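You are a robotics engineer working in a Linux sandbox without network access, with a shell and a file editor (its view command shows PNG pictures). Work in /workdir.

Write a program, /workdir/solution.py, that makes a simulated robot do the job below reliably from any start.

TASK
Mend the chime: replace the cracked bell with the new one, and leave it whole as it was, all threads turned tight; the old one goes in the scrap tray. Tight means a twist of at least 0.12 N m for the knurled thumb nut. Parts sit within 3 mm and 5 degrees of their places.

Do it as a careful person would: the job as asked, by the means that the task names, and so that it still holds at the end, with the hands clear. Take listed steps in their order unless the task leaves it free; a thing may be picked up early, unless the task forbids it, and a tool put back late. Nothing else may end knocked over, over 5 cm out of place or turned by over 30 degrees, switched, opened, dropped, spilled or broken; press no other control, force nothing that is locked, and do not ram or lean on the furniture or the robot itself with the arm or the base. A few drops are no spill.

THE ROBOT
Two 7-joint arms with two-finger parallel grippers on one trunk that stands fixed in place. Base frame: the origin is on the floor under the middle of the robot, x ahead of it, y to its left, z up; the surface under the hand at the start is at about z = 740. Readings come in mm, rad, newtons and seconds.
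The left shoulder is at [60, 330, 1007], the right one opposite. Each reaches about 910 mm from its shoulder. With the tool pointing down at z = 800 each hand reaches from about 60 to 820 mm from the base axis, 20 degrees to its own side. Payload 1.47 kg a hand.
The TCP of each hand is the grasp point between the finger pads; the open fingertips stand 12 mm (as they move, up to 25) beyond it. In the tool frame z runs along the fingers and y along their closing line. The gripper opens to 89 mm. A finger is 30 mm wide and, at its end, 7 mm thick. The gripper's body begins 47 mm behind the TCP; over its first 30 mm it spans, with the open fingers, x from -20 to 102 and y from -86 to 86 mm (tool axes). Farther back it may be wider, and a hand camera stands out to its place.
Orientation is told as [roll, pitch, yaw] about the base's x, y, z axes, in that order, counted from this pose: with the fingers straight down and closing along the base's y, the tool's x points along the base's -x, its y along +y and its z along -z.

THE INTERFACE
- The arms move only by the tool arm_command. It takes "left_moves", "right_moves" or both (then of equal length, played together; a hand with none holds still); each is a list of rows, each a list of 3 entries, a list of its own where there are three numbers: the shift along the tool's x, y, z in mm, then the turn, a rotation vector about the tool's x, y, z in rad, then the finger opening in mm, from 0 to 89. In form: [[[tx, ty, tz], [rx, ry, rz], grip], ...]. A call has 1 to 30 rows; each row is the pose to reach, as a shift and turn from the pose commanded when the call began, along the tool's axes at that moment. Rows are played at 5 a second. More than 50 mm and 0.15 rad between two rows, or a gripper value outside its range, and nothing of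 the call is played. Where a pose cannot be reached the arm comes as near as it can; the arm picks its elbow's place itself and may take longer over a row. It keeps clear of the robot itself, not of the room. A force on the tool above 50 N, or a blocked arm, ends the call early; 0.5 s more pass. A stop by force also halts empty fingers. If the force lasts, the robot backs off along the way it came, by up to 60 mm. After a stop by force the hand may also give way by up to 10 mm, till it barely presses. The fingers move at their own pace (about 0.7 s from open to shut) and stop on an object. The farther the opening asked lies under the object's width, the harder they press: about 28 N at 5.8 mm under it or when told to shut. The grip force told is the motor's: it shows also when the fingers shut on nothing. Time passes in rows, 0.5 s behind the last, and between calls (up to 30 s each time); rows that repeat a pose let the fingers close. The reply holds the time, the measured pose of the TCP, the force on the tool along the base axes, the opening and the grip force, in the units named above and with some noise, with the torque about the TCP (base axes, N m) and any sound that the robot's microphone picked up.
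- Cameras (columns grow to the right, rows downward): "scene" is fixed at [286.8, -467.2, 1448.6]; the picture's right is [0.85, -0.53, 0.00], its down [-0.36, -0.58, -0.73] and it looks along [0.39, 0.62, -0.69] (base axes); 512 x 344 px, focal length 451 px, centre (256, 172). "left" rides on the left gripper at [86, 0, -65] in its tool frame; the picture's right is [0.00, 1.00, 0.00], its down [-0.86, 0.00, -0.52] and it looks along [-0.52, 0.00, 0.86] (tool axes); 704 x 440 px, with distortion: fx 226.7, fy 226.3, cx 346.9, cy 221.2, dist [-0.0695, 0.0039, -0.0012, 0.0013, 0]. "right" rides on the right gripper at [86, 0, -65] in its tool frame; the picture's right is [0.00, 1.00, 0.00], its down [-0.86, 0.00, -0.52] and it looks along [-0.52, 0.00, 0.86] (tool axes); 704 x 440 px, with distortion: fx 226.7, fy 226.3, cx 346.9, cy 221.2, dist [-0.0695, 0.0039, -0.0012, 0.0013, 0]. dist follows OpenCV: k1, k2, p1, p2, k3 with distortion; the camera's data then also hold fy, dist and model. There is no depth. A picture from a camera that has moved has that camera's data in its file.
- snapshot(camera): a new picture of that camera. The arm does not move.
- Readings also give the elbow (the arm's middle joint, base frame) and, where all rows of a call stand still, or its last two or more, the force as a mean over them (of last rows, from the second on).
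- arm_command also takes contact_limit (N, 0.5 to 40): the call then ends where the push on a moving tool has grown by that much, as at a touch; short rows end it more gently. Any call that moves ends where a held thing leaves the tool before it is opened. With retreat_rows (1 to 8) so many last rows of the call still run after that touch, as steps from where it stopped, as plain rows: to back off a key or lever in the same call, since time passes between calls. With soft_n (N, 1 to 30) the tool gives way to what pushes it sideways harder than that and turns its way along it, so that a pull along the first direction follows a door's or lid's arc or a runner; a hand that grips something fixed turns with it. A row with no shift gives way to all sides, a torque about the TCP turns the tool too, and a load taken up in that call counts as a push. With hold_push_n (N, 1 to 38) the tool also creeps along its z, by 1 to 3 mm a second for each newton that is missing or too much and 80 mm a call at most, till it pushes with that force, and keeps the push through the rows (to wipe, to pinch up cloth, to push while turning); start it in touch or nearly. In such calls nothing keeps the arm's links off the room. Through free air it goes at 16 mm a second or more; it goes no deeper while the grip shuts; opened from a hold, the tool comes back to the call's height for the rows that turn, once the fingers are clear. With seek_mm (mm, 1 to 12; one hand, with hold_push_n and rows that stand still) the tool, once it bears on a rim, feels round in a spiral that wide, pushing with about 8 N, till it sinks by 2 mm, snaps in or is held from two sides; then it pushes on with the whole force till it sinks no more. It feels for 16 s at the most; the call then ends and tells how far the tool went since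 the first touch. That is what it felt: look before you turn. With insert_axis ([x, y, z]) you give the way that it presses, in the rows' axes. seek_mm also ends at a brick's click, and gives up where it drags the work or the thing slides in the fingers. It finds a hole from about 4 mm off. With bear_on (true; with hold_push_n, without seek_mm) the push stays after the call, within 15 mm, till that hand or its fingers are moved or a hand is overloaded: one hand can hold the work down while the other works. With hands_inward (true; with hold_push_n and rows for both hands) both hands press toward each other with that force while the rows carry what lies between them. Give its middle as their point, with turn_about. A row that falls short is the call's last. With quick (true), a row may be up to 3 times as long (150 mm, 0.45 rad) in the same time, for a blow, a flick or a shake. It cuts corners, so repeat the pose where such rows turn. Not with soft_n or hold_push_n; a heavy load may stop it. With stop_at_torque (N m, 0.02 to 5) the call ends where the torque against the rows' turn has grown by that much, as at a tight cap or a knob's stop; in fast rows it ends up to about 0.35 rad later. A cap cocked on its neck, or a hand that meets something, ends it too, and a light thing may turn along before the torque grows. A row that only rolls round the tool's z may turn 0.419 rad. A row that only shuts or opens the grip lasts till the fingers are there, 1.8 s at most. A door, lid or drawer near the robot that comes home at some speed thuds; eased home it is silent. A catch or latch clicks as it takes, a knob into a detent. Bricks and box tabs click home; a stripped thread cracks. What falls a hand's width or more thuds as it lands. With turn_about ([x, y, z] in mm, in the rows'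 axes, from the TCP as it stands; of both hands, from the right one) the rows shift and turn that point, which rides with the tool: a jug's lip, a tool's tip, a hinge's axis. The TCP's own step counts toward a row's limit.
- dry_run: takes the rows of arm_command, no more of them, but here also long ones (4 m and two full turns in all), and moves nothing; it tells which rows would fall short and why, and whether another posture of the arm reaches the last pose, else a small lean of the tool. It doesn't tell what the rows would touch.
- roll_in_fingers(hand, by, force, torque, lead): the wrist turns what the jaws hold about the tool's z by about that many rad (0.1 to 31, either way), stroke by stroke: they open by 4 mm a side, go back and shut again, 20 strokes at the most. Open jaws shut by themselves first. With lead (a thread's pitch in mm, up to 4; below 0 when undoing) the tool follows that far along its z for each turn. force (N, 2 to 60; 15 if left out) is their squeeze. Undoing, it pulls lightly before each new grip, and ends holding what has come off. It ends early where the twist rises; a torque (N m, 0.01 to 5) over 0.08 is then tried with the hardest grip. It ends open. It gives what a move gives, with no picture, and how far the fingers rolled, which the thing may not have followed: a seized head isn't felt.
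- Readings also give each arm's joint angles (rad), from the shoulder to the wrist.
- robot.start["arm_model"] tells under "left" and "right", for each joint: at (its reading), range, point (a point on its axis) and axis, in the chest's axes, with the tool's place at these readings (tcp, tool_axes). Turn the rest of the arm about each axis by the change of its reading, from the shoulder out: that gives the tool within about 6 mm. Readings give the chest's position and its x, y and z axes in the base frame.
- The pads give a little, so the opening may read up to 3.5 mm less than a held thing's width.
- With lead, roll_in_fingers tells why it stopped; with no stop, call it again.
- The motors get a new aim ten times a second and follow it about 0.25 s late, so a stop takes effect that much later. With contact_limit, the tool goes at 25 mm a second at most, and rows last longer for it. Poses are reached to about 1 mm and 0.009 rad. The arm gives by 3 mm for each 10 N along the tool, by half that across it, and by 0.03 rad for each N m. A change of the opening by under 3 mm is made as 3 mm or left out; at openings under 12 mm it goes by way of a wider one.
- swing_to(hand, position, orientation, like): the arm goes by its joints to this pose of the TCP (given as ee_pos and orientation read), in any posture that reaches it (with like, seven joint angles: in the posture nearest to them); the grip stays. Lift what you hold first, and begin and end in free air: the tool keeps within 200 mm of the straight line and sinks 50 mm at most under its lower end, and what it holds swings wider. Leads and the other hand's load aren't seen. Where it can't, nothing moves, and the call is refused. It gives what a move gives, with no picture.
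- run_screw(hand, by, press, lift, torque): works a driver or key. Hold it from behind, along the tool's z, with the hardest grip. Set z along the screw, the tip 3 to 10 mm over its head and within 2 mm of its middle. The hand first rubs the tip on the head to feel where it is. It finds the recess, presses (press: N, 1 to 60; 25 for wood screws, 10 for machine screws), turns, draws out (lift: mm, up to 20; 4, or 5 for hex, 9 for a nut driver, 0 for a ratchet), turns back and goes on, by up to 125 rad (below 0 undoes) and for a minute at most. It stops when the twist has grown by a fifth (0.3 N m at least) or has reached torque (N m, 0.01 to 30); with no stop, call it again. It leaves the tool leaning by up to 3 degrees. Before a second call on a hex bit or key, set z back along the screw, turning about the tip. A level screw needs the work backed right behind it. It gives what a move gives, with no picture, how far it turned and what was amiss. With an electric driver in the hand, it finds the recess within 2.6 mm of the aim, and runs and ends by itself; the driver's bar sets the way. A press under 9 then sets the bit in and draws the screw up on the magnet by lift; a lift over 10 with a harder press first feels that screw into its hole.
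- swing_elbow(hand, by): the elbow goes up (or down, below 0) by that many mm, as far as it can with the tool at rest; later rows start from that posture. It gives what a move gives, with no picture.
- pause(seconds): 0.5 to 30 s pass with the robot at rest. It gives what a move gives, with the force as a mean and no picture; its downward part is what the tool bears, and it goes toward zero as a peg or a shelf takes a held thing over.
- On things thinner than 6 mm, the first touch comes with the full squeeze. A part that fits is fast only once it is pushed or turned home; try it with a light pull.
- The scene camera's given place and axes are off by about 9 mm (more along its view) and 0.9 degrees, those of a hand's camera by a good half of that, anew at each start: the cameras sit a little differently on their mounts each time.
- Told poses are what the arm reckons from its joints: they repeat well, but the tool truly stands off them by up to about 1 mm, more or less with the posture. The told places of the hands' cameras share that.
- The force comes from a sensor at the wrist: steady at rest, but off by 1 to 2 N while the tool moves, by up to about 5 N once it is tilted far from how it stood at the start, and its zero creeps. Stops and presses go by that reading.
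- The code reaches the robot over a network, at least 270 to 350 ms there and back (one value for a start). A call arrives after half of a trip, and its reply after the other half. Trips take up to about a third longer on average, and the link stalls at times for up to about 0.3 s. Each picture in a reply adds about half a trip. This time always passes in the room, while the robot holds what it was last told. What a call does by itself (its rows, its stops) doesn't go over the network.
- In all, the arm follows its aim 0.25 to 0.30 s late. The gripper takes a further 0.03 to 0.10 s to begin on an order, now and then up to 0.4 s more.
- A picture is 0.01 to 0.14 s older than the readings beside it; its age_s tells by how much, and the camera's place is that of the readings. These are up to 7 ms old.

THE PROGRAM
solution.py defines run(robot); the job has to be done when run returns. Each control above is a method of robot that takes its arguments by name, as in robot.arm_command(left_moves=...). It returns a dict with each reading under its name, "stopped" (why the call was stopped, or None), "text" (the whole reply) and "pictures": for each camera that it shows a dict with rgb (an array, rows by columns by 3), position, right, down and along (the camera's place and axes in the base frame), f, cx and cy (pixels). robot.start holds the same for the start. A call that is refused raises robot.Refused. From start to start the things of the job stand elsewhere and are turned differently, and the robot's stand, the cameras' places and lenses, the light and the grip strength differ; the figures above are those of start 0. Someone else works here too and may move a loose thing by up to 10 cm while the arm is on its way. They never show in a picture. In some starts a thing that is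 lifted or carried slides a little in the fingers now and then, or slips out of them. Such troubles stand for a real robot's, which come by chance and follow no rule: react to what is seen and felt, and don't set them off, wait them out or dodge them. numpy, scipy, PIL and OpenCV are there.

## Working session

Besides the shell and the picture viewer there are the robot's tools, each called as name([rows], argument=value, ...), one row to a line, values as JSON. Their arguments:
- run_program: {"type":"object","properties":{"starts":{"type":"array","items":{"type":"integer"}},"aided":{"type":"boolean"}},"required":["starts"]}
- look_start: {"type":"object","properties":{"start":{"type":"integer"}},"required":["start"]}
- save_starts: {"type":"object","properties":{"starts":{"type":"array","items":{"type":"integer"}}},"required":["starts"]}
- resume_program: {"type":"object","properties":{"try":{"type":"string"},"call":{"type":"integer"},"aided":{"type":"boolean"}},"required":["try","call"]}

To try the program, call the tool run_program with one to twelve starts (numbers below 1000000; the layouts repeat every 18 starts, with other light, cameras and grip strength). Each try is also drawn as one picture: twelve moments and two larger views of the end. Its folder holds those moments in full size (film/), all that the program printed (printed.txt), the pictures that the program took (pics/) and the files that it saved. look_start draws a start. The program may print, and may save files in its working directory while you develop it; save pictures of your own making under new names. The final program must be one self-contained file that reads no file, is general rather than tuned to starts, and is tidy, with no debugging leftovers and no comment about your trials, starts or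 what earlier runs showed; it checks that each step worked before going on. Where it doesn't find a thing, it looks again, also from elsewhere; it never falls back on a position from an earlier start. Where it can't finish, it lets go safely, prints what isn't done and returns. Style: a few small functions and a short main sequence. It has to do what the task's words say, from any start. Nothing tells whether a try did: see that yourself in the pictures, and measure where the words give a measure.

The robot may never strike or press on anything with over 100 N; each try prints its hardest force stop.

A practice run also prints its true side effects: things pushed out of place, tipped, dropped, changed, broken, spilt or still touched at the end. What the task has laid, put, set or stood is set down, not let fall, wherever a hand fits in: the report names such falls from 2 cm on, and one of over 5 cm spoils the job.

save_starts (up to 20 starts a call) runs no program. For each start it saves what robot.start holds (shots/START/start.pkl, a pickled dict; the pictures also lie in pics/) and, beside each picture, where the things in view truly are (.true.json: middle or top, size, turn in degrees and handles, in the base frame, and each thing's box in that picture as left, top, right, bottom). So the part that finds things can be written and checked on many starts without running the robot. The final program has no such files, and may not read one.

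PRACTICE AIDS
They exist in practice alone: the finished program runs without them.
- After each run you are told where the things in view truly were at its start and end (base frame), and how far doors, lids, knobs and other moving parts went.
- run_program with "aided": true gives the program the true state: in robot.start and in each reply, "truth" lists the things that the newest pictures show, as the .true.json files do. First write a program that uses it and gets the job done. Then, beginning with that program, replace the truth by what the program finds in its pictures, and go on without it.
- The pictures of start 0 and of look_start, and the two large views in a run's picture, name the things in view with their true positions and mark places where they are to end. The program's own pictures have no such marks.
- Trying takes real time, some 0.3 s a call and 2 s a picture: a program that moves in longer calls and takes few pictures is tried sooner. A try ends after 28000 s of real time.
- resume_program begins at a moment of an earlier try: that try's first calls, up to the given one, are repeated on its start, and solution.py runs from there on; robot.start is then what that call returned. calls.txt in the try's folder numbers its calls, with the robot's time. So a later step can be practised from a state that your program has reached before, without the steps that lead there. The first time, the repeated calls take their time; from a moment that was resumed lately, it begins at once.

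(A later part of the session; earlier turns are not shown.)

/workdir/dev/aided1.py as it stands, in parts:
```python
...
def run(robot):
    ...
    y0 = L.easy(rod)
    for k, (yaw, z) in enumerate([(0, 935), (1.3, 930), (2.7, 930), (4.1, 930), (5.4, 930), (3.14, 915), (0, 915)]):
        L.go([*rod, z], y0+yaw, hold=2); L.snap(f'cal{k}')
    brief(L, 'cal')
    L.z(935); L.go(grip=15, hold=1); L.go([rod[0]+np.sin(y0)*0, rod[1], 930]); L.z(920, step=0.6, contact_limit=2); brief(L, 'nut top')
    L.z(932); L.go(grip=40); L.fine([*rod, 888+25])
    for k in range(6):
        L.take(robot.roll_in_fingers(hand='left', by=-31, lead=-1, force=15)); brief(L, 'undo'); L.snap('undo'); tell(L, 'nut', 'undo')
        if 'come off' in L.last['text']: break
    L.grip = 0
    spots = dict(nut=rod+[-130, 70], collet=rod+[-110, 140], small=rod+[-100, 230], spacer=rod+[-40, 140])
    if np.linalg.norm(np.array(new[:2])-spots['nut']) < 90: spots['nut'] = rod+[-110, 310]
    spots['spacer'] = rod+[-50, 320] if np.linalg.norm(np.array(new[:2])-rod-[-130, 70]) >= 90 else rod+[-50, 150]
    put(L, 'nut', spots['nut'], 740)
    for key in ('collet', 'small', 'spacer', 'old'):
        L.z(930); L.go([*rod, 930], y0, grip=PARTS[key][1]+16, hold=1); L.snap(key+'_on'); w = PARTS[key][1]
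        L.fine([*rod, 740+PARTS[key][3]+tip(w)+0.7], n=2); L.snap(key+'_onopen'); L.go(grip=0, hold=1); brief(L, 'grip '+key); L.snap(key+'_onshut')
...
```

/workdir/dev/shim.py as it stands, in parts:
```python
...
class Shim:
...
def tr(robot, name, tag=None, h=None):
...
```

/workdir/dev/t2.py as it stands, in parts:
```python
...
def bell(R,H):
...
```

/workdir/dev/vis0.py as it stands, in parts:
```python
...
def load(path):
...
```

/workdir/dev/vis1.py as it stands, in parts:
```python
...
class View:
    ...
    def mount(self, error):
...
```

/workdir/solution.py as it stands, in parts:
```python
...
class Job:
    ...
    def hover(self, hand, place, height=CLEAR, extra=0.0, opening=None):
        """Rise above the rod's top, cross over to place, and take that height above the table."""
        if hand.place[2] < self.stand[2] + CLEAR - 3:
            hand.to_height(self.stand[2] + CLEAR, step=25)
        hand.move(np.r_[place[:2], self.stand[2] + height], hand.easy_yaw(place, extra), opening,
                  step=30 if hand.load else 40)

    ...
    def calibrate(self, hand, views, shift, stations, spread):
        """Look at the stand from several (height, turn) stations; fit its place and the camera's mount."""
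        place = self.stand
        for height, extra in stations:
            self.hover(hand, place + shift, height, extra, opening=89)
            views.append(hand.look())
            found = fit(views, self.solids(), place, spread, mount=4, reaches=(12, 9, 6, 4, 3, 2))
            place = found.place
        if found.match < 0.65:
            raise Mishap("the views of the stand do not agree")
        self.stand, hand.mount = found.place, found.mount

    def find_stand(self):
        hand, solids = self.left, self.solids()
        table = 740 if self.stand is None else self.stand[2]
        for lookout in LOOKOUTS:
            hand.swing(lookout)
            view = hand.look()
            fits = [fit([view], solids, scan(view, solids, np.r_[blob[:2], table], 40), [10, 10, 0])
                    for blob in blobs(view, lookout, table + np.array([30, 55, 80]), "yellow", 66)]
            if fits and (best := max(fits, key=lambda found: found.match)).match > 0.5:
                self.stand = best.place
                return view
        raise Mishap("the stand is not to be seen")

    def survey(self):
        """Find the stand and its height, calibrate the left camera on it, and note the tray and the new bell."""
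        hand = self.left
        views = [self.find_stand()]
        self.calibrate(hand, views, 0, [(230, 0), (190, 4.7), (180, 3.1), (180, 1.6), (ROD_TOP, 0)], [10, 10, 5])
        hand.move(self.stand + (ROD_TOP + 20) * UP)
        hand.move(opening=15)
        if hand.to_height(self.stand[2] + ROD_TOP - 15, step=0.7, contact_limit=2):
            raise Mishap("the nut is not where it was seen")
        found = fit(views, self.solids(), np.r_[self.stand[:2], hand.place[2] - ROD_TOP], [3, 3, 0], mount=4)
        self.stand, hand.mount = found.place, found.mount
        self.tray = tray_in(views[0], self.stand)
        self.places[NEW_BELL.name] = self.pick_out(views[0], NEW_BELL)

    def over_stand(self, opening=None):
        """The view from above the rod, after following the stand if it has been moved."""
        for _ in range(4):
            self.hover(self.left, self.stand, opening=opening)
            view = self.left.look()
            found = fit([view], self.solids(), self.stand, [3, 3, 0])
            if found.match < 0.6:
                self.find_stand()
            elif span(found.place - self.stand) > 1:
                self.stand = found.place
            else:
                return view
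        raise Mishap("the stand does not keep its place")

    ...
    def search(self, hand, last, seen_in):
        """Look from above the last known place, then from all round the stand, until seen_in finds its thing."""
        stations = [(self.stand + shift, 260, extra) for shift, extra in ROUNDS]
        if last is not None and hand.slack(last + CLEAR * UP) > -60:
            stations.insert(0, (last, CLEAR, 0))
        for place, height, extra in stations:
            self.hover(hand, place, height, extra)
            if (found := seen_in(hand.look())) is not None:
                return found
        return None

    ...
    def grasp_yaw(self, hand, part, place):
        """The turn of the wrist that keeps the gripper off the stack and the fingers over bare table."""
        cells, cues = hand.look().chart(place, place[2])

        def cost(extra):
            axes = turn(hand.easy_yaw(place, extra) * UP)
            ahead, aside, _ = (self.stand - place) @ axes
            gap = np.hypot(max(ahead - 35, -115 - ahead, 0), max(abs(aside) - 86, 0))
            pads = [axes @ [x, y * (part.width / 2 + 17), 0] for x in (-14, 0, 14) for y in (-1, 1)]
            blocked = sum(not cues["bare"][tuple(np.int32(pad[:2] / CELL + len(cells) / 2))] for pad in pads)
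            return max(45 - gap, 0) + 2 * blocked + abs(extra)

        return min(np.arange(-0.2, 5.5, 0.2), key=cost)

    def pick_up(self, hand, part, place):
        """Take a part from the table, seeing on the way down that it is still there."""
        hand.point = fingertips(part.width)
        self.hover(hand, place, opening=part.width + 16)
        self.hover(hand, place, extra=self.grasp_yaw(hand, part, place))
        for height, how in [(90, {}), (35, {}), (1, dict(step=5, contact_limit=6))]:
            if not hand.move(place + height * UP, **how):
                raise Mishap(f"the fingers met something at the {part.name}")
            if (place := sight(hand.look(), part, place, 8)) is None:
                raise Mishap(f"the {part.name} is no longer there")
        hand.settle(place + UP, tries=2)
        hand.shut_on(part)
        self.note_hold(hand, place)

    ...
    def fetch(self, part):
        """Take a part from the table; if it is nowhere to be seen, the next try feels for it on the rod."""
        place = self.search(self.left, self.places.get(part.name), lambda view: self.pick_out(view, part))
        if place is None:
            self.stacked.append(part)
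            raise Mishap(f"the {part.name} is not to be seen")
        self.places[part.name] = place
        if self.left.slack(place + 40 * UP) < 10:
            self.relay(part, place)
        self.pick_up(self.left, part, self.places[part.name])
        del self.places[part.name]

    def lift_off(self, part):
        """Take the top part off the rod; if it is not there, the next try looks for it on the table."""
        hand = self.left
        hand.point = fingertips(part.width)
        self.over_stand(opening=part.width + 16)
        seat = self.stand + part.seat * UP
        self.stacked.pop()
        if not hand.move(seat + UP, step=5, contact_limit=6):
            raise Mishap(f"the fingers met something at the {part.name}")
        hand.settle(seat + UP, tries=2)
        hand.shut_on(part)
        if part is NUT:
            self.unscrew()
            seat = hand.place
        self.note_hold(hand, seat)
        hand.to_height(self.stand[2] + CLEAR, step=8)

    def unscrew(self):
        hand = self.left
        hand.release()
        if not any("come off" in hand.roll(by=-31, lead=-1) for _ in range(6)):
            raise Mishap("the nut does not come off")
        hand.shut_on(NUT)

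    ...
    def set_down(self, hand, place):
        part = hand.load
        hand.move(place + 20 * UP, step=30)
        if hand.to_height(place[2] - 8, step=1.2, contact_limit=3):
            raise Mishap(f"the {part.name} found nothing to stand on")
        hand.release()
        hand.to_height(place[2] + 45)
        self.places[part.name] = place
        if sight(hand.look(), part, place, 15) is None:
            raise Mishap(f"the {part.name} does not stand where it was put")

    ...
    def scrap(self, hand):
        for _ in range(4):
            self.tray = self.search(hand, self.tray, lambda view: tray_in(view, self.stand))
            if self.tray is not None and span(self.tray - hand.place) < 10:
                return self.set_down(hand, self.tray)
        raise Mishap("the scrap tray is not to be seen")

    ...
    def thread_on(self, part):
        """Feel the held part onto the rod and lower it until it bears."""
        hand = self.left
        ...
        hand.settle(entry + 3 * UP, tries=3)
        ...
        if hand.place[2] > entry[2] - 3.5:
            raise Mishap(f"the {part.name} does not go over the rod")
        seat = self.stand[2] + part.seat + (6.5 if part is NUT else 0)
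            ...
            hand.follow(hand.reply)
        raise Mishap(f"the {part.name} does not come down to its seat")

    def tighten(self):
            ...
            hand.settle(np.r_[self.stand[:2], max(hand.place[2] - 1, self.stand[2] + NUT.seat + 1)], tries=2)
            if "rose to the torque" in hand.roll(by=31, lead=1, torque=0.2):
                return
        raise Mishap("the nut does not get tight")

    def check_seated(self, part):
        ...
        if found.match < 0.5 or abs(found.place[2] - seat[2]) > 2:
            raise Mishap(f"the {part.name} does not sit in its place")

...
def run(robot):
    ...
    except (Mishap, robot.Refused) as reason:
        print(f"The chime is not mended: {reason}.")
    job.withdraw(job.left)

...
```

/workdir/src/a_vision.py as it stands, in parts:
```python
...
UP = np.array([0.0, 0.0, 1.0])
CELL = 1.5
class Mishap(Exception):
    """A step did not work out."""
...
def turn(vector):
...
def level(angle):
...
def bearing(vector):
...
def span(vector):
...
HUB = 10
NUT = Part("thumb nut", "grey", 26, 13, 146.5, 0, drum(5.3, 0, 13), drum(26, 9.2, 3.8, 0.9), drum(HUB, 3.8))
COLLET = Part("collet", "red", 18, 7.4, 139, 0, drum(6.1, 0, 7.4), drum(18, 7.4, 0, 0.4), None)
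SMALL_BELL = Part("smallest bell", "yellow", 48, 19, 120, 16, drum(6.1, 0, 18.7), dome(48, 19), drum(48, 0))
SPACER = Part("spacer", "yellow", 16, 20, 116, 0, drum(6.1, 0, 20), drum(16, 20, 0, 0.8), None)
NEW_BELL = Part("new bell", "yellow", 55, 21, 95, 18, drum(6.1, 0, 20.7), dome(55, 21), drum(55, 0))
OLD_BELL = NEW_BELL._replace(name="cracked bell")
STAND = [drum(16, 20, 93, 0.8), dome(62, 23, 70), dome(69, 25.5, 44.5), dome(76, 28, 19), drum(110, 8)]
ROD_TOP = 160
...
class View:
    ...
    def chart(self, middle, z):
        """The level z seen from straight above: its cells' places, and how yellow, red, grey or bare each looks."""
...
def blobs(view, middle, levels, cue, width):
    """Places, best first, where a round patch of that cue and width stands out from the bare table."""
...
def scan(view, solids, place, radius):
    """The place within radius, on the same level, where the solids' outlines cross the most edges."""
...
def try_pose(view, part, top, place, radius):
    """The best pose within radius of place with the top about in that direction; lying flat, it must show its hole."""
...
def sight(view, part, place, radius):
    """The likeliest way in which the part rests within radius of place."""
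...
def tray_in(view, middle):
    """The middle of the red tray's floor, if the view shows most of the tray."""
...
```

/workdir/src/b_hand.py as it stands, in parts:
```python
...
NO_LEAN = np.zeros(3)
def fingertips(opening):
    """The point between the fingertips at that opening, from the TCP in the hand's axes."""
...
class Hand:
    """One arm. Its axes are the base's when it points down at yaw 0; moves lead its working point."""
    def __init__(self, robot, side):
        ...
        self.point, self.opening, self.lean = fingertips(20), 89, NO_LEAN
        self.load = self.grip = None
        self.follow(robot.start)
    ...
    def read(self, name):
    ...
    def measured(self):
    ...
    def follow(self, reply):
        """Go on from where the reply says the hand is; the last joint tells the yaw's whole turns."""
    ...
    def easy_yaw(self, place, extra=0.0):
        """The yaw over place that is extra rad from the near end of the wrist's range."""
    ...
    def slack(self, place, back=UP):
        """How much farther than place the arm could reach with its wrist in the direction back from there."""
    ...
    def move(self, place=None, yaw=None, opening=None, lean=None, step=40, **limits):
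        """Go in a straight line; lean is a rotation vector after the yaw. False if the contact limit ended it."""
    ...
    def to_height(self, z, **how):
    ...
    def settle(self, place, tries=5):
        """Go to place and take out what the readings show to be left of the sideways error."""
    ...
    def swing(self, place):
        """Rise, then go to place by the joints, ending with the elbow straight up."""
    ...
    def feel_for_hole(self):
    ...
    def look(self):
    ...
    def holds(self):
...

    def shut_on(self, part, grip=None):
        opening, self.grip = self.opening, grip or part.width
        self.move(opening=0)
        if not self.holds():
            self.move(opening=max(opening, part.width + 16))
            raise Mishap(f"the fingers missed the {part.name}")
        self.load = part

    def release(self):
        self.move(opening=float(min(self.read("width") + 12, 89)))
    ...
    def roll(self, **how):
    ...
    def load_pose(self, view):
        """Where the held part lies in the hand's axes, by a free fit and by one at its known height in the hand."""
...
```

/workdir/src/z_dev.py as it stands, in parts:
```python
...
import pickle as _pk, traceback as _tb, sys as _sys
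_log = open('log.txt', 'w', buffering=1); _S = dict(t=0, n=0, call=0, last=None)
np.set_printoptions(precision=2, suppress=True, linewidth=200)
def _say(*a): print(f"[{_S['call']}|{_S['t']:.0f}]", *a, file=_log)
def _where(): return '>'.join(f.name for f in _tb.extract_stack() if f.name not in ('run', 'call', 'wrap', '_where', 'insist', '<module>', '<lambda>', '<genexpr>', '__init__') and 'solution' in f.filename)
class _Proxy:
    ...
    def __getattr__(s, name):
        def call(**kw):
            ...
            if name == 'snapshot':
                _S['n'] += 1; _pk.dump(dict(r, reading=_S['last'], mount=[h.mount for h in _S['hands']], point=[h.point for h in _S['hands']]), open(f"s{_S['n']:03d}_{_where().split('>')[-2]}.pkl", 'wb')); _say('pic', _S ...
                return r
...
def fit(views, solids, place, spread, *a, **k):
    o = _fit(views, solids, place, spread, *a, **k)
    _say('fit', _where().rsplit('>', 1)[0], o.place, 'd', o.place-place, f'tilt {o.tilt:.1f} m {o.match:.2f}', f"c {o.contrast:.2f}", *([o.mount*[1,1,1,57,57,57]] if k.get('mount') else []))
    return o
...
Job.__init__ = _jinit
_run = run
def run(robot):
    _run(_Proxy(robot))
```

```bash
cd /workdir && cat > src/c_job.py <<'E'


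# ---------------------------------------------------------------- the job

LOOKOUTS = np.array([[600, 120, 1025], [520, -80, 1025], [500, 220, 1025]])
RIGHT_HOME = np.array([560, -520, 1035])
# Shifts from the stand.
LEFT_HOME = [-100, 220, 295]
PARKING = [-70, 130, 0]
MIDWAY = [-115, -70, 0]
MEETING = [-90, -230, 245]
ROUNDS = [([-60, 60, 0], 0), ([-80, -110, 0], 0), ([0, 0, 0], 1.6), ([0, 0, 0], 3.2), ([0, 0, 0], 4.8)]
CLEAR = ROD_TOP + 13


class Job:
    def __init__(self, robot):
        self.left, self.right = Hand(robot, "left"), Hand(robot, "right")
        self.stand = self.tray = None
        self.stacked = [OLD_BELL, SPACER, SMALL_BELL, COLLET, NUT]
        self.places, self.tried = {}, []

    def solids(self):
        return [part.body + part.seat * UP for part in self.stacked[::-1]] + STAND

    def hover(self, hand, place, height=CLEAR, extra=0.0, opening=None):
        """Rise above the rod's top, cross over to place, and take that height above the table."""
        if hand.place[2] < self.stand[2] + CLEAR - 3:
            hand.to_height(self.stand[2] + CLEAR, step=25)
        hand.move(np.r_[place[:2], self.stand[2] + height], hand.easy_yaw(place, extra), opening, NO_LEAN,
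                  step=30 if hand.load else 40)

    def withdraw(self, hand):
        hand.swing(RIGHT_HOME if hand is self.right else self.stand + LEFT_HOME)

    # Finding things

    def calibrate(self, hand, views, shift, stations, spread):
        """Look at the stand from several (height, turn) stations; fit its place and the camera's mount."""
        place = self.stand
        for height, extra in stations:
            self.hover(hand, place + shift, height, extra, opening=89)
            views.append(hand.look())
            found = fit(views, self.solids(), place, spread, mount=4, reaches=(12, 9, 6, 4, 3, 2))
            place = found.place
        if found.match < 0.65:
            raise Mishap("the views of the stand do not agree")
        self.stand, hand.mount = found.place, found.mount

    def find_stand(self):
        hand, solids = self.left, self.solids()
        table = 740 if self.stand is None else self.stand[2]
        for lookout in LOOKOUTS:
            hand.swing(lookout)
            view = hand.look()
            fits = [fit([view], solids, scan(view, solids, np.r_[blob[:2], table], 40), [10, 10, 0])
                    for blob in blobs(view, lookout, table + np.array([30, 55, 80]), "yellow", 66)]
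            if fits and (best := max(fits, key=lambda found: found.match)).match > 0.5:
                self.stand = best.place
                return view
        raise Mishap("the stand is not to be seen")

    def survey(self):
        """Find the stand and its height, calibrate the left camera on it, and note the tray and the new bell."""
        hand = self.left
        views = [self.find_stand()]
        self.calibrate(hand, views, 0, [(230, 0), (190, 4.7), (180, 3.1), (180, 1.6), (ROD_TOP, 0)], [10, 10, 5])
        hand.move(self.stand + (ROD_TOP + 20) * UP)
        hand.move(opening=15)
        if hand.to_height(self.stand[2] + ROD_TOP - 15, step=0.7, contact_limit=2):
            raise Mishap("the nut is not where it was seen")
        found = fit(views, self.solids(), np.r_[self.stand[:2], hand.place[2] - ROD_TOP], [3, 3, 0], mount=4)
        self.stand, hand.mount = found.place, found.mount
        self.tray = tray_in(views[0], self.stand)
        self.places[NEW_BELL.name] = self.pick_out(views[0], NEW_BELL)

    def over_stand(self, opening=None):
        """The view from above the rod, after following the stand if it has been moved."""
        for _ in range(4):
            self.hover(self.left, self.stand, opening=opening)
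            view = self.left.look()
            found = fit([view], self.solids(), self.stand, [3, 3, 0])
            if found.match < 0.6:
                self.find_stand()
            elif span(found.place - self.stand) > 1:
                self.stand = found.place
            else:
                return view
        raise Mishap("the stand does not keep its place")

    def over_tray(self):
        for _ in range(4):
            self.tray = self.search(self.tray, lambda view: tray_in(view, self.stand))
            if self.tray is not None and span(self.tray - self.left.place) < 10:
                return
        raise Mishap("the scrap tray is not to be seen")

    def pick_out(self, view, part):
        """The likeliest place of the part on the table, if the view shows one; vain tries count against a place."""
        others = [place for name, place in self.places.items() if name != part.name and place is not None]
        best, least = None, 0.55
        for blob in blobs(view, self.stand, [self.stand[2] + 0.6 * part.height], part.cue, part.width):
            place, _, score = sight(view, part, np.r_[blob[:2], self.stand[2]], 10)
            score -= 0.2 * sum(span(place - tried) < 15 for tried in self.tried)
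            if score > least and all(span(place - other) > 15 for other in others):
                best, least = place, score
        return best

    def search(self, last, seen_in):
        """Look from above the last known place, then from all round the stand, until seen_in finds its thing."""
        hand = self.left
        stations = [(self.stand + shift, 260, extra) for shift, extra in ROUNDS]
        if last is not None and hand.slack(last + CLEAR * UP) > -60:
            stations.insert(0, (last, CLEAR, 0))
        for place, height, extra in stations:
            self.hover(hand, place, height, extra)
            if (found := seen_in(hand.look())) is not None:
                return found
        return None

    def locate(self, part):
        """The place of a part on the table; if it is nowhere to be seen, the next try feels for it on the rod."""
        place = self.search(self.places.get(part.name), lambda view: self.pick_out(view, part))
        if place is None:
            self.stacked.append(part)
            self.tried.clear()
            raise Mishap(f"the {part.name} is not to be seen")
        self.places[part.name] = place
        return place

    # Taking

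    def grasp_yaw(self, hand, part, place, top):
        """The turn of the wrist that keeps the gripper off the stack and the fingers over bare table."""
        cells, cues = hand.look().chart(place, place[2])

        def cost(extra):
            axes = turn(hand.easy_yaw(place, extra) * UP)
            ahead, aside, _ = (self.stand - place) @ axes
            gap = np.hypot(max(ahead - 35, -115 - ahead, 0), max(abs(aside) - 86, 0))
            pads = [axes @ [x, y * (part.width / 2 + 17), 0] for x in (-14, 0, 14) for y in (-1, 1)]
            blocked = sum(not cues["bare"][tuple(np.int32(pad[:2] / CELL + len(cells) / 2))] for pad in pads)
            return max(45 - gap, 0) + 2 * blocked + abs(extra) + 12 * abs(axes[:, 1] @ top)

        squared = (hand.sign * (bearing(top) - hand.easy_yaw(place)) + 0.2) % (np.pi / 2)
        return min(np.arange(0, 5.7, 0.2) - 0.2 if top[2] else np.arange(squared, 5.7, np.pi / 2) - 0.2, key=cost)

    def descend(self, hand, part, place, top):
        """Come down to just above a part, seeing on the way that it is still there and how it rests."""
        off_middle = not top[2] or span(place - self.stand) < 74
        hand.point = fingertips(part.width) + [10 * off_middle, 0, 0]
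        self.hover(hand, place, opening=part.width + 16)
        self.hover(hand, place, extra=self.grasp_yaw(hand, part, place, top))
        for height in (90, 35):
            hand.move(place + height * UP)
            place, top, score = sight(hand.look(), part, place, 8)
            if score < 0.42:
                raise Mishap(f"the {part.name} is no longer there")
        return place, top

    def pick_up(self, hand, part, place):
        """Take a part from the table, and tell the direction of its top."""
        self.tried.append(place)
        place, top = self.descend(hand, part, place, UP)
        if not top[2]:
            place, top = self.descend(hand, part, place, top)
        height = 10 if top[2] < 0 else 1
        if not hand.move(place + height * UP, step=5, contact_limit=6):
            raise Mishap(f"the fingers met something at the {part.name}")
        place, _, score = try_pose(hand.look(), part, top, place, 8)
        if score < 0.35:
            raise Mishap(f"the {part.name} is no longer there")
        hand.settle(place + height * UP, tries=2)
        by_ends = abs(hand.axes[:, 1] @ top) > 0.7
        hand.shut_on(part, HUB if part is NUT and top[2] < 0 else part.height if by_ends else part.width)
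        hand.note_hold(place)
        self.tried.clear()
        return top

    def relay(self, part, place):
        """Let the right hand put a part where the left one reaches it."""
        right = self.right
        self.withdraw(self.left)
        if not right.mount.any():
            self.calibrate(right, [], [-90, -40, 0], [(260, 0), (180, 0), (180, 1)], [0, 0, 0])
        self.pick_up(right, part, place)
        self.park(right, MIDWAY)
        self.withdraw(right)

    def turn_over(self, part):
        """Pass a part that lay upside down to the right hand, which takes it by its top and stands it."""
        left, right, meeting = self.left, self.right, self.stand + MEETING
        underside, quarter = meeting + [0, part.height, 0], np.array([np.pi / 2, 0, 0])
        self.hover(left, self.stand + MIDWAY, MEETING[2], extra=2)
        left.move(meeting, np.pi / 2 + 0.4, lean=-quarter, step=30)
        right.point = fingertips(part.width) - (1 if part.hollow else 6.5) * UP
        right.move(underside - [0, 60, 0], -0.4, part.width + 16, quarter)
        try:
            if not right.move(underside, step=5, contact_limit=6):
                raise Mishap("the hands met")
            right.shut_on(part, part.width)
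            left.release()
        finally:
            left.move(meeting + [0, 60, 0])
        self.withdraw(left)
        self.park(right, MIDWAY)
        self.withdraw(right)

    def fetch(self, part):
        """Take a part from the table, after bringing it into reach and righting it if need be."""
        hand = self.left
        for _ in range(5):
            place = self.locate(part)
            if hand.slack(place + 40 * UP) < 10:
                self.relay(part, place)
                continue
            top = self.pick_up(hand, part, place)
            if top[2] > 0 or part is OLD_BELL:
                return self.places.pop(part.name)
            if top[2]:
                self.turn_over(part)
            else:
                self.park(hand, MIDWAY, tip=1.15 if hand.grip == part.width else 0)
        raise Mishap(f"the {part.name} does not come to stand upright")

    def lift_off(self, part):
        """Take the top part off the rod; if it is not there, the next try looks for it on the table."""
        hand = self.left
        hand.point = fingertips(part.width)
        self.over_stand(opening=part.width + 16)
        seat = self.stand + part.seat * UP
        self.stacked.pop()
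        if not hand.move(seat + UP, step=5, contact_limit=6):
            raise Mishap(f"the fingers met something at the {part.name}")
        hand.settle(seat + UP, tries=2)
        hand.shut_on(part, part.width)
        if part is NUT:
            self.unscrew()
            seat = hand.place
        hand.note_hold(seat)
        hand.to_height(self.stand[2] + CLEAR, step=8)

    def unscrew(self):
        hand = self.left
        hand.release()
        if not any("come off" in hand.roll(by=-31, lead=-1) for _ in range(6)):
            raise Mishap("the nut does not come off")
        hand.shut_on(NUT, NUT.width)

    def take(self, part):
        self.lift_off(part) if part in self.stacked[-1:] else self.fetch(part)

    # Putting

    def set_down(self, hand, place, tip=0.0):
        """Lower the held part until it bears; tip leans the hand over first, to stand a part that lay on its side."""
        part = hand.load
        hand.move(place + (40 if tip else 20) * UP, lean=tip * level(hand.yaw + np.pi / 2), step=30)
        if hand.to_height(place[2] - 8, step=1.2, contact_limit=3):
            raise Mishap(f"the {part.name} found nothing to stand on")
        hand.release()
        hand.to_height(place[2] + 45)
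        self.places[part.name] = place
        if sight(hand.look(), part, place, 15).score < 0.42:
            raise Mishap(f"the {part.name} is not where it was put")

    def park(self, hand, shift=PARKING, tip=0.0):
        """Put the held part on bare table near that shift from the stand, well back from the table's edge."""
        wish = self.stand + shift
        self.hover(hand, wish)
        cells, cues = hand.look().chart(wish, wish[2])
        room = distance_transform_edt(cues["bare"]) * CELL - hand.load.width / 2
        cramped = np.maximum(30 + 20 * tip - room, 0) + np.maximum(135 - span(cells - self.stand), 0)
        cost = span((cells - wish) * [1.5, 1, 0]) + 10 * cramped + 1000 * (self.left.slack(cells + 40 * UP) < 20)
        spot = cells.reshape(-1, 3)[np.argmin(cost)]
        self.hover(hand, spot, extra=2.7 if tip else 0)
        self.set_down(hand, spot, tip)

    def thread_on(self, part):
        """Feel the held part onto the rod and lower it until it bears."""
        hand = self.left
        hand.check_hold(self.over_stand())
        entry = self.stand + (ROD_TOP - part.hollow) * UP
        hand.settle(entry + 3 * UP, tries=3)
        hand.check_hold(hand.look())
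        if not hand.to_height(entry[2] - 4.5, step=0.6, contact_limit=2.5):
            hand.feel_for_hole()
        if hand.place[2] > entry[2] - 3.5:
            raise Mishap(f"the {part.name} does not go over the rod")
        seat = self.stand[2] + part.seat + (6.5 if part is NUT else 0)
        for _ in range(4):
            if hand.place[2] < seat + 1.5:
                self.stacked.append(part)
                return hand.release()
            hand.to_height(seat - 5, step=2, contact_limit=3, soft_n=1.5)
            hand.follow(hand.reply)
        raise Mishap(f"the {part.name} does not come down to its seat")

    def tighten(self):
        hand = self.left
        for _ in range(6):
            hand.settle(np.r_[self.stand[:2], max(hand.place[2] - 1, self.stand[2] + NUT.seat + 1)], tries=2)
            if "rose to the torque" in hand.roll(by=31, lead=1, torque=0.2):
                return
        raise Mishap("the nut does not get tight")

    def check_seated(self, part):
        view, seat = self.over_stand(opening=part.width + 16), self.stand + part.seat * UP
        found = fit([view], [part.body], seat, [0.3, 0.3, 3], tilt=0.05, reaches=(4, 3, 2, 2))
        if found.match < 0.5 or abs(found.place[2] - seat[2]) > 2:
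            raise Mishap(f"the {part.name} does not sit in its place")

    # Steps

    def take_off(self, part):
        self.take(part)
        self.park(self.left)

    def scrap(self, part):
        """Lay the part in the tray, unless it has slipped into it."""
        if part not in self.stacked:
            self.over_tray()
            if sight(self.left.look(), part, self.tray, 40).score > 0.7:
                self.places[part.name] = self.tray
                return
        self.take(part)
        self.over_tray()
        self.set_down(self.left, self.tray)

    def put_on(self, part):
        self.take(part)
        self.thread_on(part)
        if part is NUT:
            self.tighten()
        self.check_seated(part)

    def let_go(self):
        """Put whatever is still held on the table, and note where a lost part was last felt."""
        for hand, shift in ((self.right, MIDWAY), (self.left, PARKING)):
            if hand.load and hand.holds():
                self.park(hand, shift)
            elif hand.load:
                self.places[hand.load.name], hand.load = np.r_[hand.place[:2], self.stand[2]], None
            if hand is self.right and span(hand.place - RIGHT_HOME) > 20:
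                self.withdraw(hand)

    def insist(self, step, *arguments):
        for tries_left in range(9, -1, -1):
            try:
                self.let_go()
                return step(*arguments)
            except Mishap:
                if not tries_left:
                    raise


def run(robot):
    job = Job(robot)
    try:
        job.insist(job.survey)
        for part in (NUT, COLLET, SMALL_BELL, SPACER):
            job.insist(job.take_off, part)
        job.insist(job.scrap, OLD_BELL)
        for part in (NEW_BELL, SPACER, SMALL_BELL, COLLET, NUT):
            job.insist(job.put_on, part)
    except (Mishap, robot.Refused) as reason:
        print(f"The chime is not mended: {reason}.")
    job.withdraw(job.left)
E
python - <<'E'
p='/workdir/src/b_hand.py'; s=open(p).read()
s=s.replace('''    def shut_on(self, part, grip=None):
        opening, self.grip = self.opening, grip or part.width
        self.move(opening=0)
        if not self.holds():
            self.move(opening=max(opening, part.width + 16))
''','''    def shut_on(self, part, grip):
        self.grip = grip
        self.move(opening=0)
        if not self.holds():
            self.move(opening=part.width + 16)
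''')
s=s.replace("self.load = self.grip = None","self.load = self.grip = self.held_at = None")
s+='''
    def note_hold(self, place):
        """Make the part just taken from place the working point, and note how it shows in the fingers."""
        view = self.look()
        tcp, axes = self.measured()
        self.point = (place - tcp) @ axes * [1, 0, 1]
        self.held_at = self.load_pose(view)[1].place
        self.point[0] = (self.point[0] + self.held_at[0]) / 2

    def check_hold(self, view):
        free, known = self.load_pose(view)
        if not self.holds() or known.match < 0.5 or span(known.place - self.held_at) > 0.7 or free.tilt > 12:
            raise Mishap(f"the {self.load.name} has slid in the fingers")
'''
open(p,'w').write(s)
E
grep -n "truth" src/z_dev.py
```

```text
(no output)
```

```bash
cd /workdir && python - <<'E'
p='/workdir/src/b_hand.py'; s=open(p).read()
s=s.replace('''    def shut_on(self, part, grip):
        self.grip = grip
''','''    def shut_on(self, part, grip, place):
        """Grip the part, which is grip wide between the fingers; its place becomes the working point."""
        self.grip = grip
''')
s=s.replace('''        self.load = part

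''','''        tcp, axes = self.measured()
        self.load, self.point = part, (place - tcp) @ axes * [1, 0, 1]

''')
a=s.index('    def note_hold'); b=s.index('    def check_hold')
s=s[:a]+'''    def note_hold(self):
        self.held_at = self.load_pose(self.look())[1].place
        self.point[0] = (self.point[0] + self.held_at[0]) / 2

'''+s[b:]
open(p,'w').write(s)
p='/workdir/src/c_job.py'; s=open(p).read()
s=s.replace('''part.height if by_ends else part.width)
        hand.note_hold(place)
''','''part.height if by_ends else part.width, place)
''')
s=s.replace("right.shut_on(part, part.width)","right.shut_on(part, part.width, underside)")
s=s.replace('''        hand.shut_on(part, part.width)
        if part is NUT:
            self.unscrew()
            seat = hand.place
        hand.note_hold(seat)
''','''        hand.shut_on(part, part.width, seat)
        if part is NUT:
            self.unscrew()
        hand.note_hold()
''')
s=s.replace("hand.shut_on(NUT, NUT.width)","hand.shut_on(NUT, NUT.width, hand.place)")
s=s.replace('''                return self.places.pop(part.name)
''','''                del self.places[part.name]
                return hand.note_hold()
''')
open(p,'w').write(s)
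p='/workdir/src/z_dev.py'; s=open(p).read()
s=s.replace("_say('pic', _S['n'], _where())","_say('pic', _S['n'], _where(), *[f\"{t['name'][:9]}{[round(c) for c in t['centre']]}t{t['tilt']}\" for t in r.get('truth', []) if 'centre' in t and t['centre'][2] < 770 and 'tray' not in t['name'] and t['centre'][1] > -330])")
s=s.replace("_run = run\n","""_sight = sight
def sight(*a):
    _S['quiet'] = True; o = _sight(*a); _S['quiet'] = False; _say('sight', _where().rsplit('>', 1)[0], a[1].name, o.place, o.top, f'{o.score:.2f}'); return o
_run = run
""")
s=s.replace("    _say('fit',","    if not _S.get('quiet'): _say('fit',")
open(p,'w').write(s)
E
tail -3 runs/022_start52/calls.txt; grep -n "fit" runs/016_start52/log.txt | grep -i "survey\|calibrate" | tail -8
```

```text
325 757.0 s arm_command
326 758.3 s pause
327 758.7 s snapshot
15:[14|26] fit survey>calibrate [719.1   89.55 740.72] d [ 0.11  0.06 -0.29] tilt 0.0 m 0.86 [0.87 0.96 0.89 0.   0.87 0.   0.71 0.74 0.82 1.  ] [-1.64  1.64 -3.84  0.    0.54  0.02]
18:[17|32] fit survey>calibrate [718.98  89.6  742.05] d [-0.12  0.05  1.33] tilt 0.0 m 0.85 [0.87 0.94 0.91 0.   0.84 0.   0.66 0.69 0.84 0.99] [-1.76  2.35 -4.77  0.02  0.55 -0.02]
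21:[20|37] fit survey>calibrate [719.01  89.61 741.86] d [ 0.03  0.01 -0.19] tilt 0.0 m 0.86 [0.89 0.93 0.9  0.   0.85 0.   0.69 0.71 0.85 0.99] [-1.84  2.16 -4.45  0.01  0.57  0.01]
26:[24|51] fit survey [719.11  89.57 739.46] d [ 0.09 -0.04  0.  ] tilt 0.0 m 0.86 [0.87 0.96 0.91 0.   0.83 0.   0.69 0.72 0.83 0.99] [-1.85  0.93 -2.45  0.01  0.57  0.03]
27:[24|51] fit survey>pick_out>sight [ 620.31 -126.41  739.46] d [ 1.71 -1.48  0.  ] tilt 0.0 m 0.95 [1.   0.93]
182:[173|510] fit put_on>take>fetch>relay>calibrate [719.11  89.57 739.46] d [0. 0. 0.] tilt 0.0 m 0.93 [0.9  0.91 0.87 0.9  1.  ] [-0.18 -1.68  6.32  0.03 -0.14 -0.07]
185:[176|514] fit put_on>take>fetch>relay>calibrate [719.11  89.57 739.46] d [0. 0. 0.] tilt 0.0 m 0.93 [0.96 0.94 0.85 0.87 1.  ] [ 0.11 -2.06  7.28 -0.01 -0.16 -0.22]
188:[179|519] fit put_on>take>fetch>relay>calibrate [719.11  89.57 739.46] d [0. 0. 0.] tilt 0.0 m 0.87 [0.87 0.78 0.84 0.83 0.99] [ 0.15  0.51 10.16  0.47 -0.18 -0.13]
```

```bash
cd /workdir && sed -i "s/_S = dict(t=0, n=0, call=0, last=None)/_S = dict(t=0, n=0, call=0, last=None, hands=[])/; s/_where().split('>')\[-2\]/(['x', 'x'] + _where().split('>'))[-2]/" src/z_dev.py && cat > exp2.sh <<'E'
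#!/bin/bash
cd /workdir; cat src/a_vision.py src/b_hand.py src/c_job.py dev/shim.py - src/z_dev.py > solution.py; python -m py_compile solution.py; rm -rf __pycache__
E
chmod +x exp2.sh; ./exp2.sh <<'E'
def run(robot):
    robot = Shim(robot); job = Job(robot); h = job.left; T = 739.46; job.stand = S = np.array([719.11, 89.57, T]); job.stacked = []
    h.mount = np.array([-1.85, 0.93, -2.45, 0.01 / 57, 0.57 / 57, 0.03 / 57]); job.tray = np.array([780, 310, T + 4])
    job.places = {k: np.array([*v, T]) for k, v in {'new bell': (566, -20), 'spacer': (600, 119), 'smallest bell': (608, 171), 'thumb nut': (596, 222), 'collet': (649, 281), 'cracked bell': (783, 312)}.items()}
    job.insist(job.put_on, NEW_BELL); job.insist(job.put_on, SPACER); job.insist(job.put_on, SMALL_BELL); job.insist(job.put_on, COLLET)
    p = np.array([595, 222.4, T]); h.point = fingertips(26) + [10, 0, 0]
    job.hover(h, p, opening=42); h.move(yaw=np.pi - 0.19); h.move(p + 35 * UP); h.move(p + UP, step=5); h.shut_on(NUT, 26, p); job.park(h, MIDWAY, tip=1.15)
    print(tr(robot, 'nut'))
    job.insist(job.put_on, NUT); job.withdraw(h)
E
```

```text
(no output)
```

resume_program(try="022_start52", call=327, aided=true)

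```text
start 52: the program crashed; ended at 1017 s after 167 calls; force stops 1, the hardest at 59 N; side effects: none; picture: runs/023_start52/film.png
truly, at the start (base frame, mm): largest bell middle [720.0, 90.0, 773.0], turned -90.0 degrees; second largest bell middle [720.0, 90.0, 797.0], turned -90.0 degrees; middle bell middle [720.0, 90.0, 821.0], turned -90.0 degrees; new bell middle [621.0, -126.0, 751.0], turned 3.0 degrees; smallest bell middle [720.0, 90.0, 869.0], turned -90.0 degrees; red fibre collet middle [720.0, 90.0, 883.0], turned -90.0 degrees; knurled thumb nut middle [720.0, 90.0, 893.0], turned -90.0 degrees; cracked bell middle [720.0, 90.0, 845.0], turned -90.0 degrees; scrap top [780.0, 310.0, 744.0], turned -90.0 degrees
truly, at the end (base frame, mm): largest bell middle [721.0, 91.0, 773.0], turned -90.0 degrees; second largest bell middle [721.0, 91.0, 797.0], turned -90.0 degrees; middle bell middle [720.0, 91.0, 821.0], turned -90.0 degrees; new bell middle [720.0, 91.0, 845.0], turned -87.0 degrees; boxwood spacer middle [587.0, 283.0, 747.0], turned -158.0 degrees; smallest bell middle [607.0, 164.0, 749.0], turned -89.0 degrees; red fibre collet middle [649.0, 281.0, 744.0], turned -85.0 degrees; knurled thumb nut middle [651.0, 220.0, 746.0], turned -44.0 degrees; cracked bell middle [783.0, 312.0, 755.0], turned -71.0 degrees; scrap top [780.0, 310.0, 744.0], turned -90.0 degrees; bell stand middle [721.0, 91.0, 820.0], turned -90.0 degrees; scrap tray middle [780.0, 310.0, 752.0], turned -90.0 degrees; chime leaflet middle [990.0, 123.0, 873.0], turned -96.0 degrees; fly arbor middle [593.0, -298.0, 777.0], turned -90.0 degrees; pin wheel middle [655.0, -333.0, 777.0], turned -90.0 degrees; strike train block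 middle [625.0, -355.0, 748.0], turned -90.0 degrees
[5|754] mishap: the left hand did not get to its place
[68|857] mishap: stopped in row 8 (left hand): the held thing left the tool; the commanded pose is now the measured one
Traceback (most recent call last):
  File "solution.py", line 843, in run
    _run(_Proxy(robot))
    ~~~~^^^^^^^^^^^^^^^
  File "solution.py", line 795, in run
    job.insist(job.put_on, NEW_BELL); job.insist(job.put_on, SPACER); job.insist(job.put_on, SMALL_BELL); job.insist(job.put_on, COLLET)
                                      ~~~~~~~~~~^^^^^^^^^^^^^^^^^^^^
  File "solution.py", line 754, in insist
    return step(*arguments)
  File "solution.py", line 734, in put_on
    self.take(part)
    ~~~~~~~~~^^^^^^
  File "solution.py", line 654, in take
    self.lift_off(part) if part in self.stacked[-1:] else self.fetch(part)
                                                          ~~~~~~~~~~^^^^^^
  File "solution.py", line 618, in fetch
    self.relay(part, place)
    ~~~~~~~~~~^^^^^^^^^^^^^
  File "solution.py", line 589, in relay
    self.pick_up(right, part, place)
    ~~~~~~~~~~~~^^^^^^^^^^^^^^^^^^^^
  File "solution.py", line 568, in pick_up
    place, top = self.descend(hand, part, place, UP)
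                 ~~~~~~~~~~~~^^^^^^^^^^^^^^^^^^^^^^^
  File "solution.py", line 556, in descend
    self.hover(hand, place, opening=part.width + 16)
    ~~~~~~~~~~^^^^^^^^^^^^^^^^^^^^^^^^^^^^^^^^^^^^^^
  File "solution.py", line 434, in hover
    hand.move(np.r_[place[:2], self.stand[2] + height], hand.easy_yaw(place, extra), opening, NO_LEAN,
    ~~~~~~~~~^^^^^^^^^^^^^^^^^^^^^^^^^^^^^^^^^^^^^^^^^^^^^^^^^^^^^^^^^^^^^^^^^^^^^^^^^^^^^^^^^^^^^^^^^
  File "solution.py", line 323, in move
    self.reply = self.robot.arm_command(**{f"{self.side}_moves": rows}, **limits)
                 ~~~~~~~~~~~~~~~~~~~~~~^^^^^^^^^^^^^^^^^^^^^^^^^^^^^^^^^^^^^^^^^^
  File "solution.py", line 812, in call
    r = getattr(s.r, name)(**kw); _S['call'] += 1
Refused: row 2 steps farther than a row can; nothing moved
```

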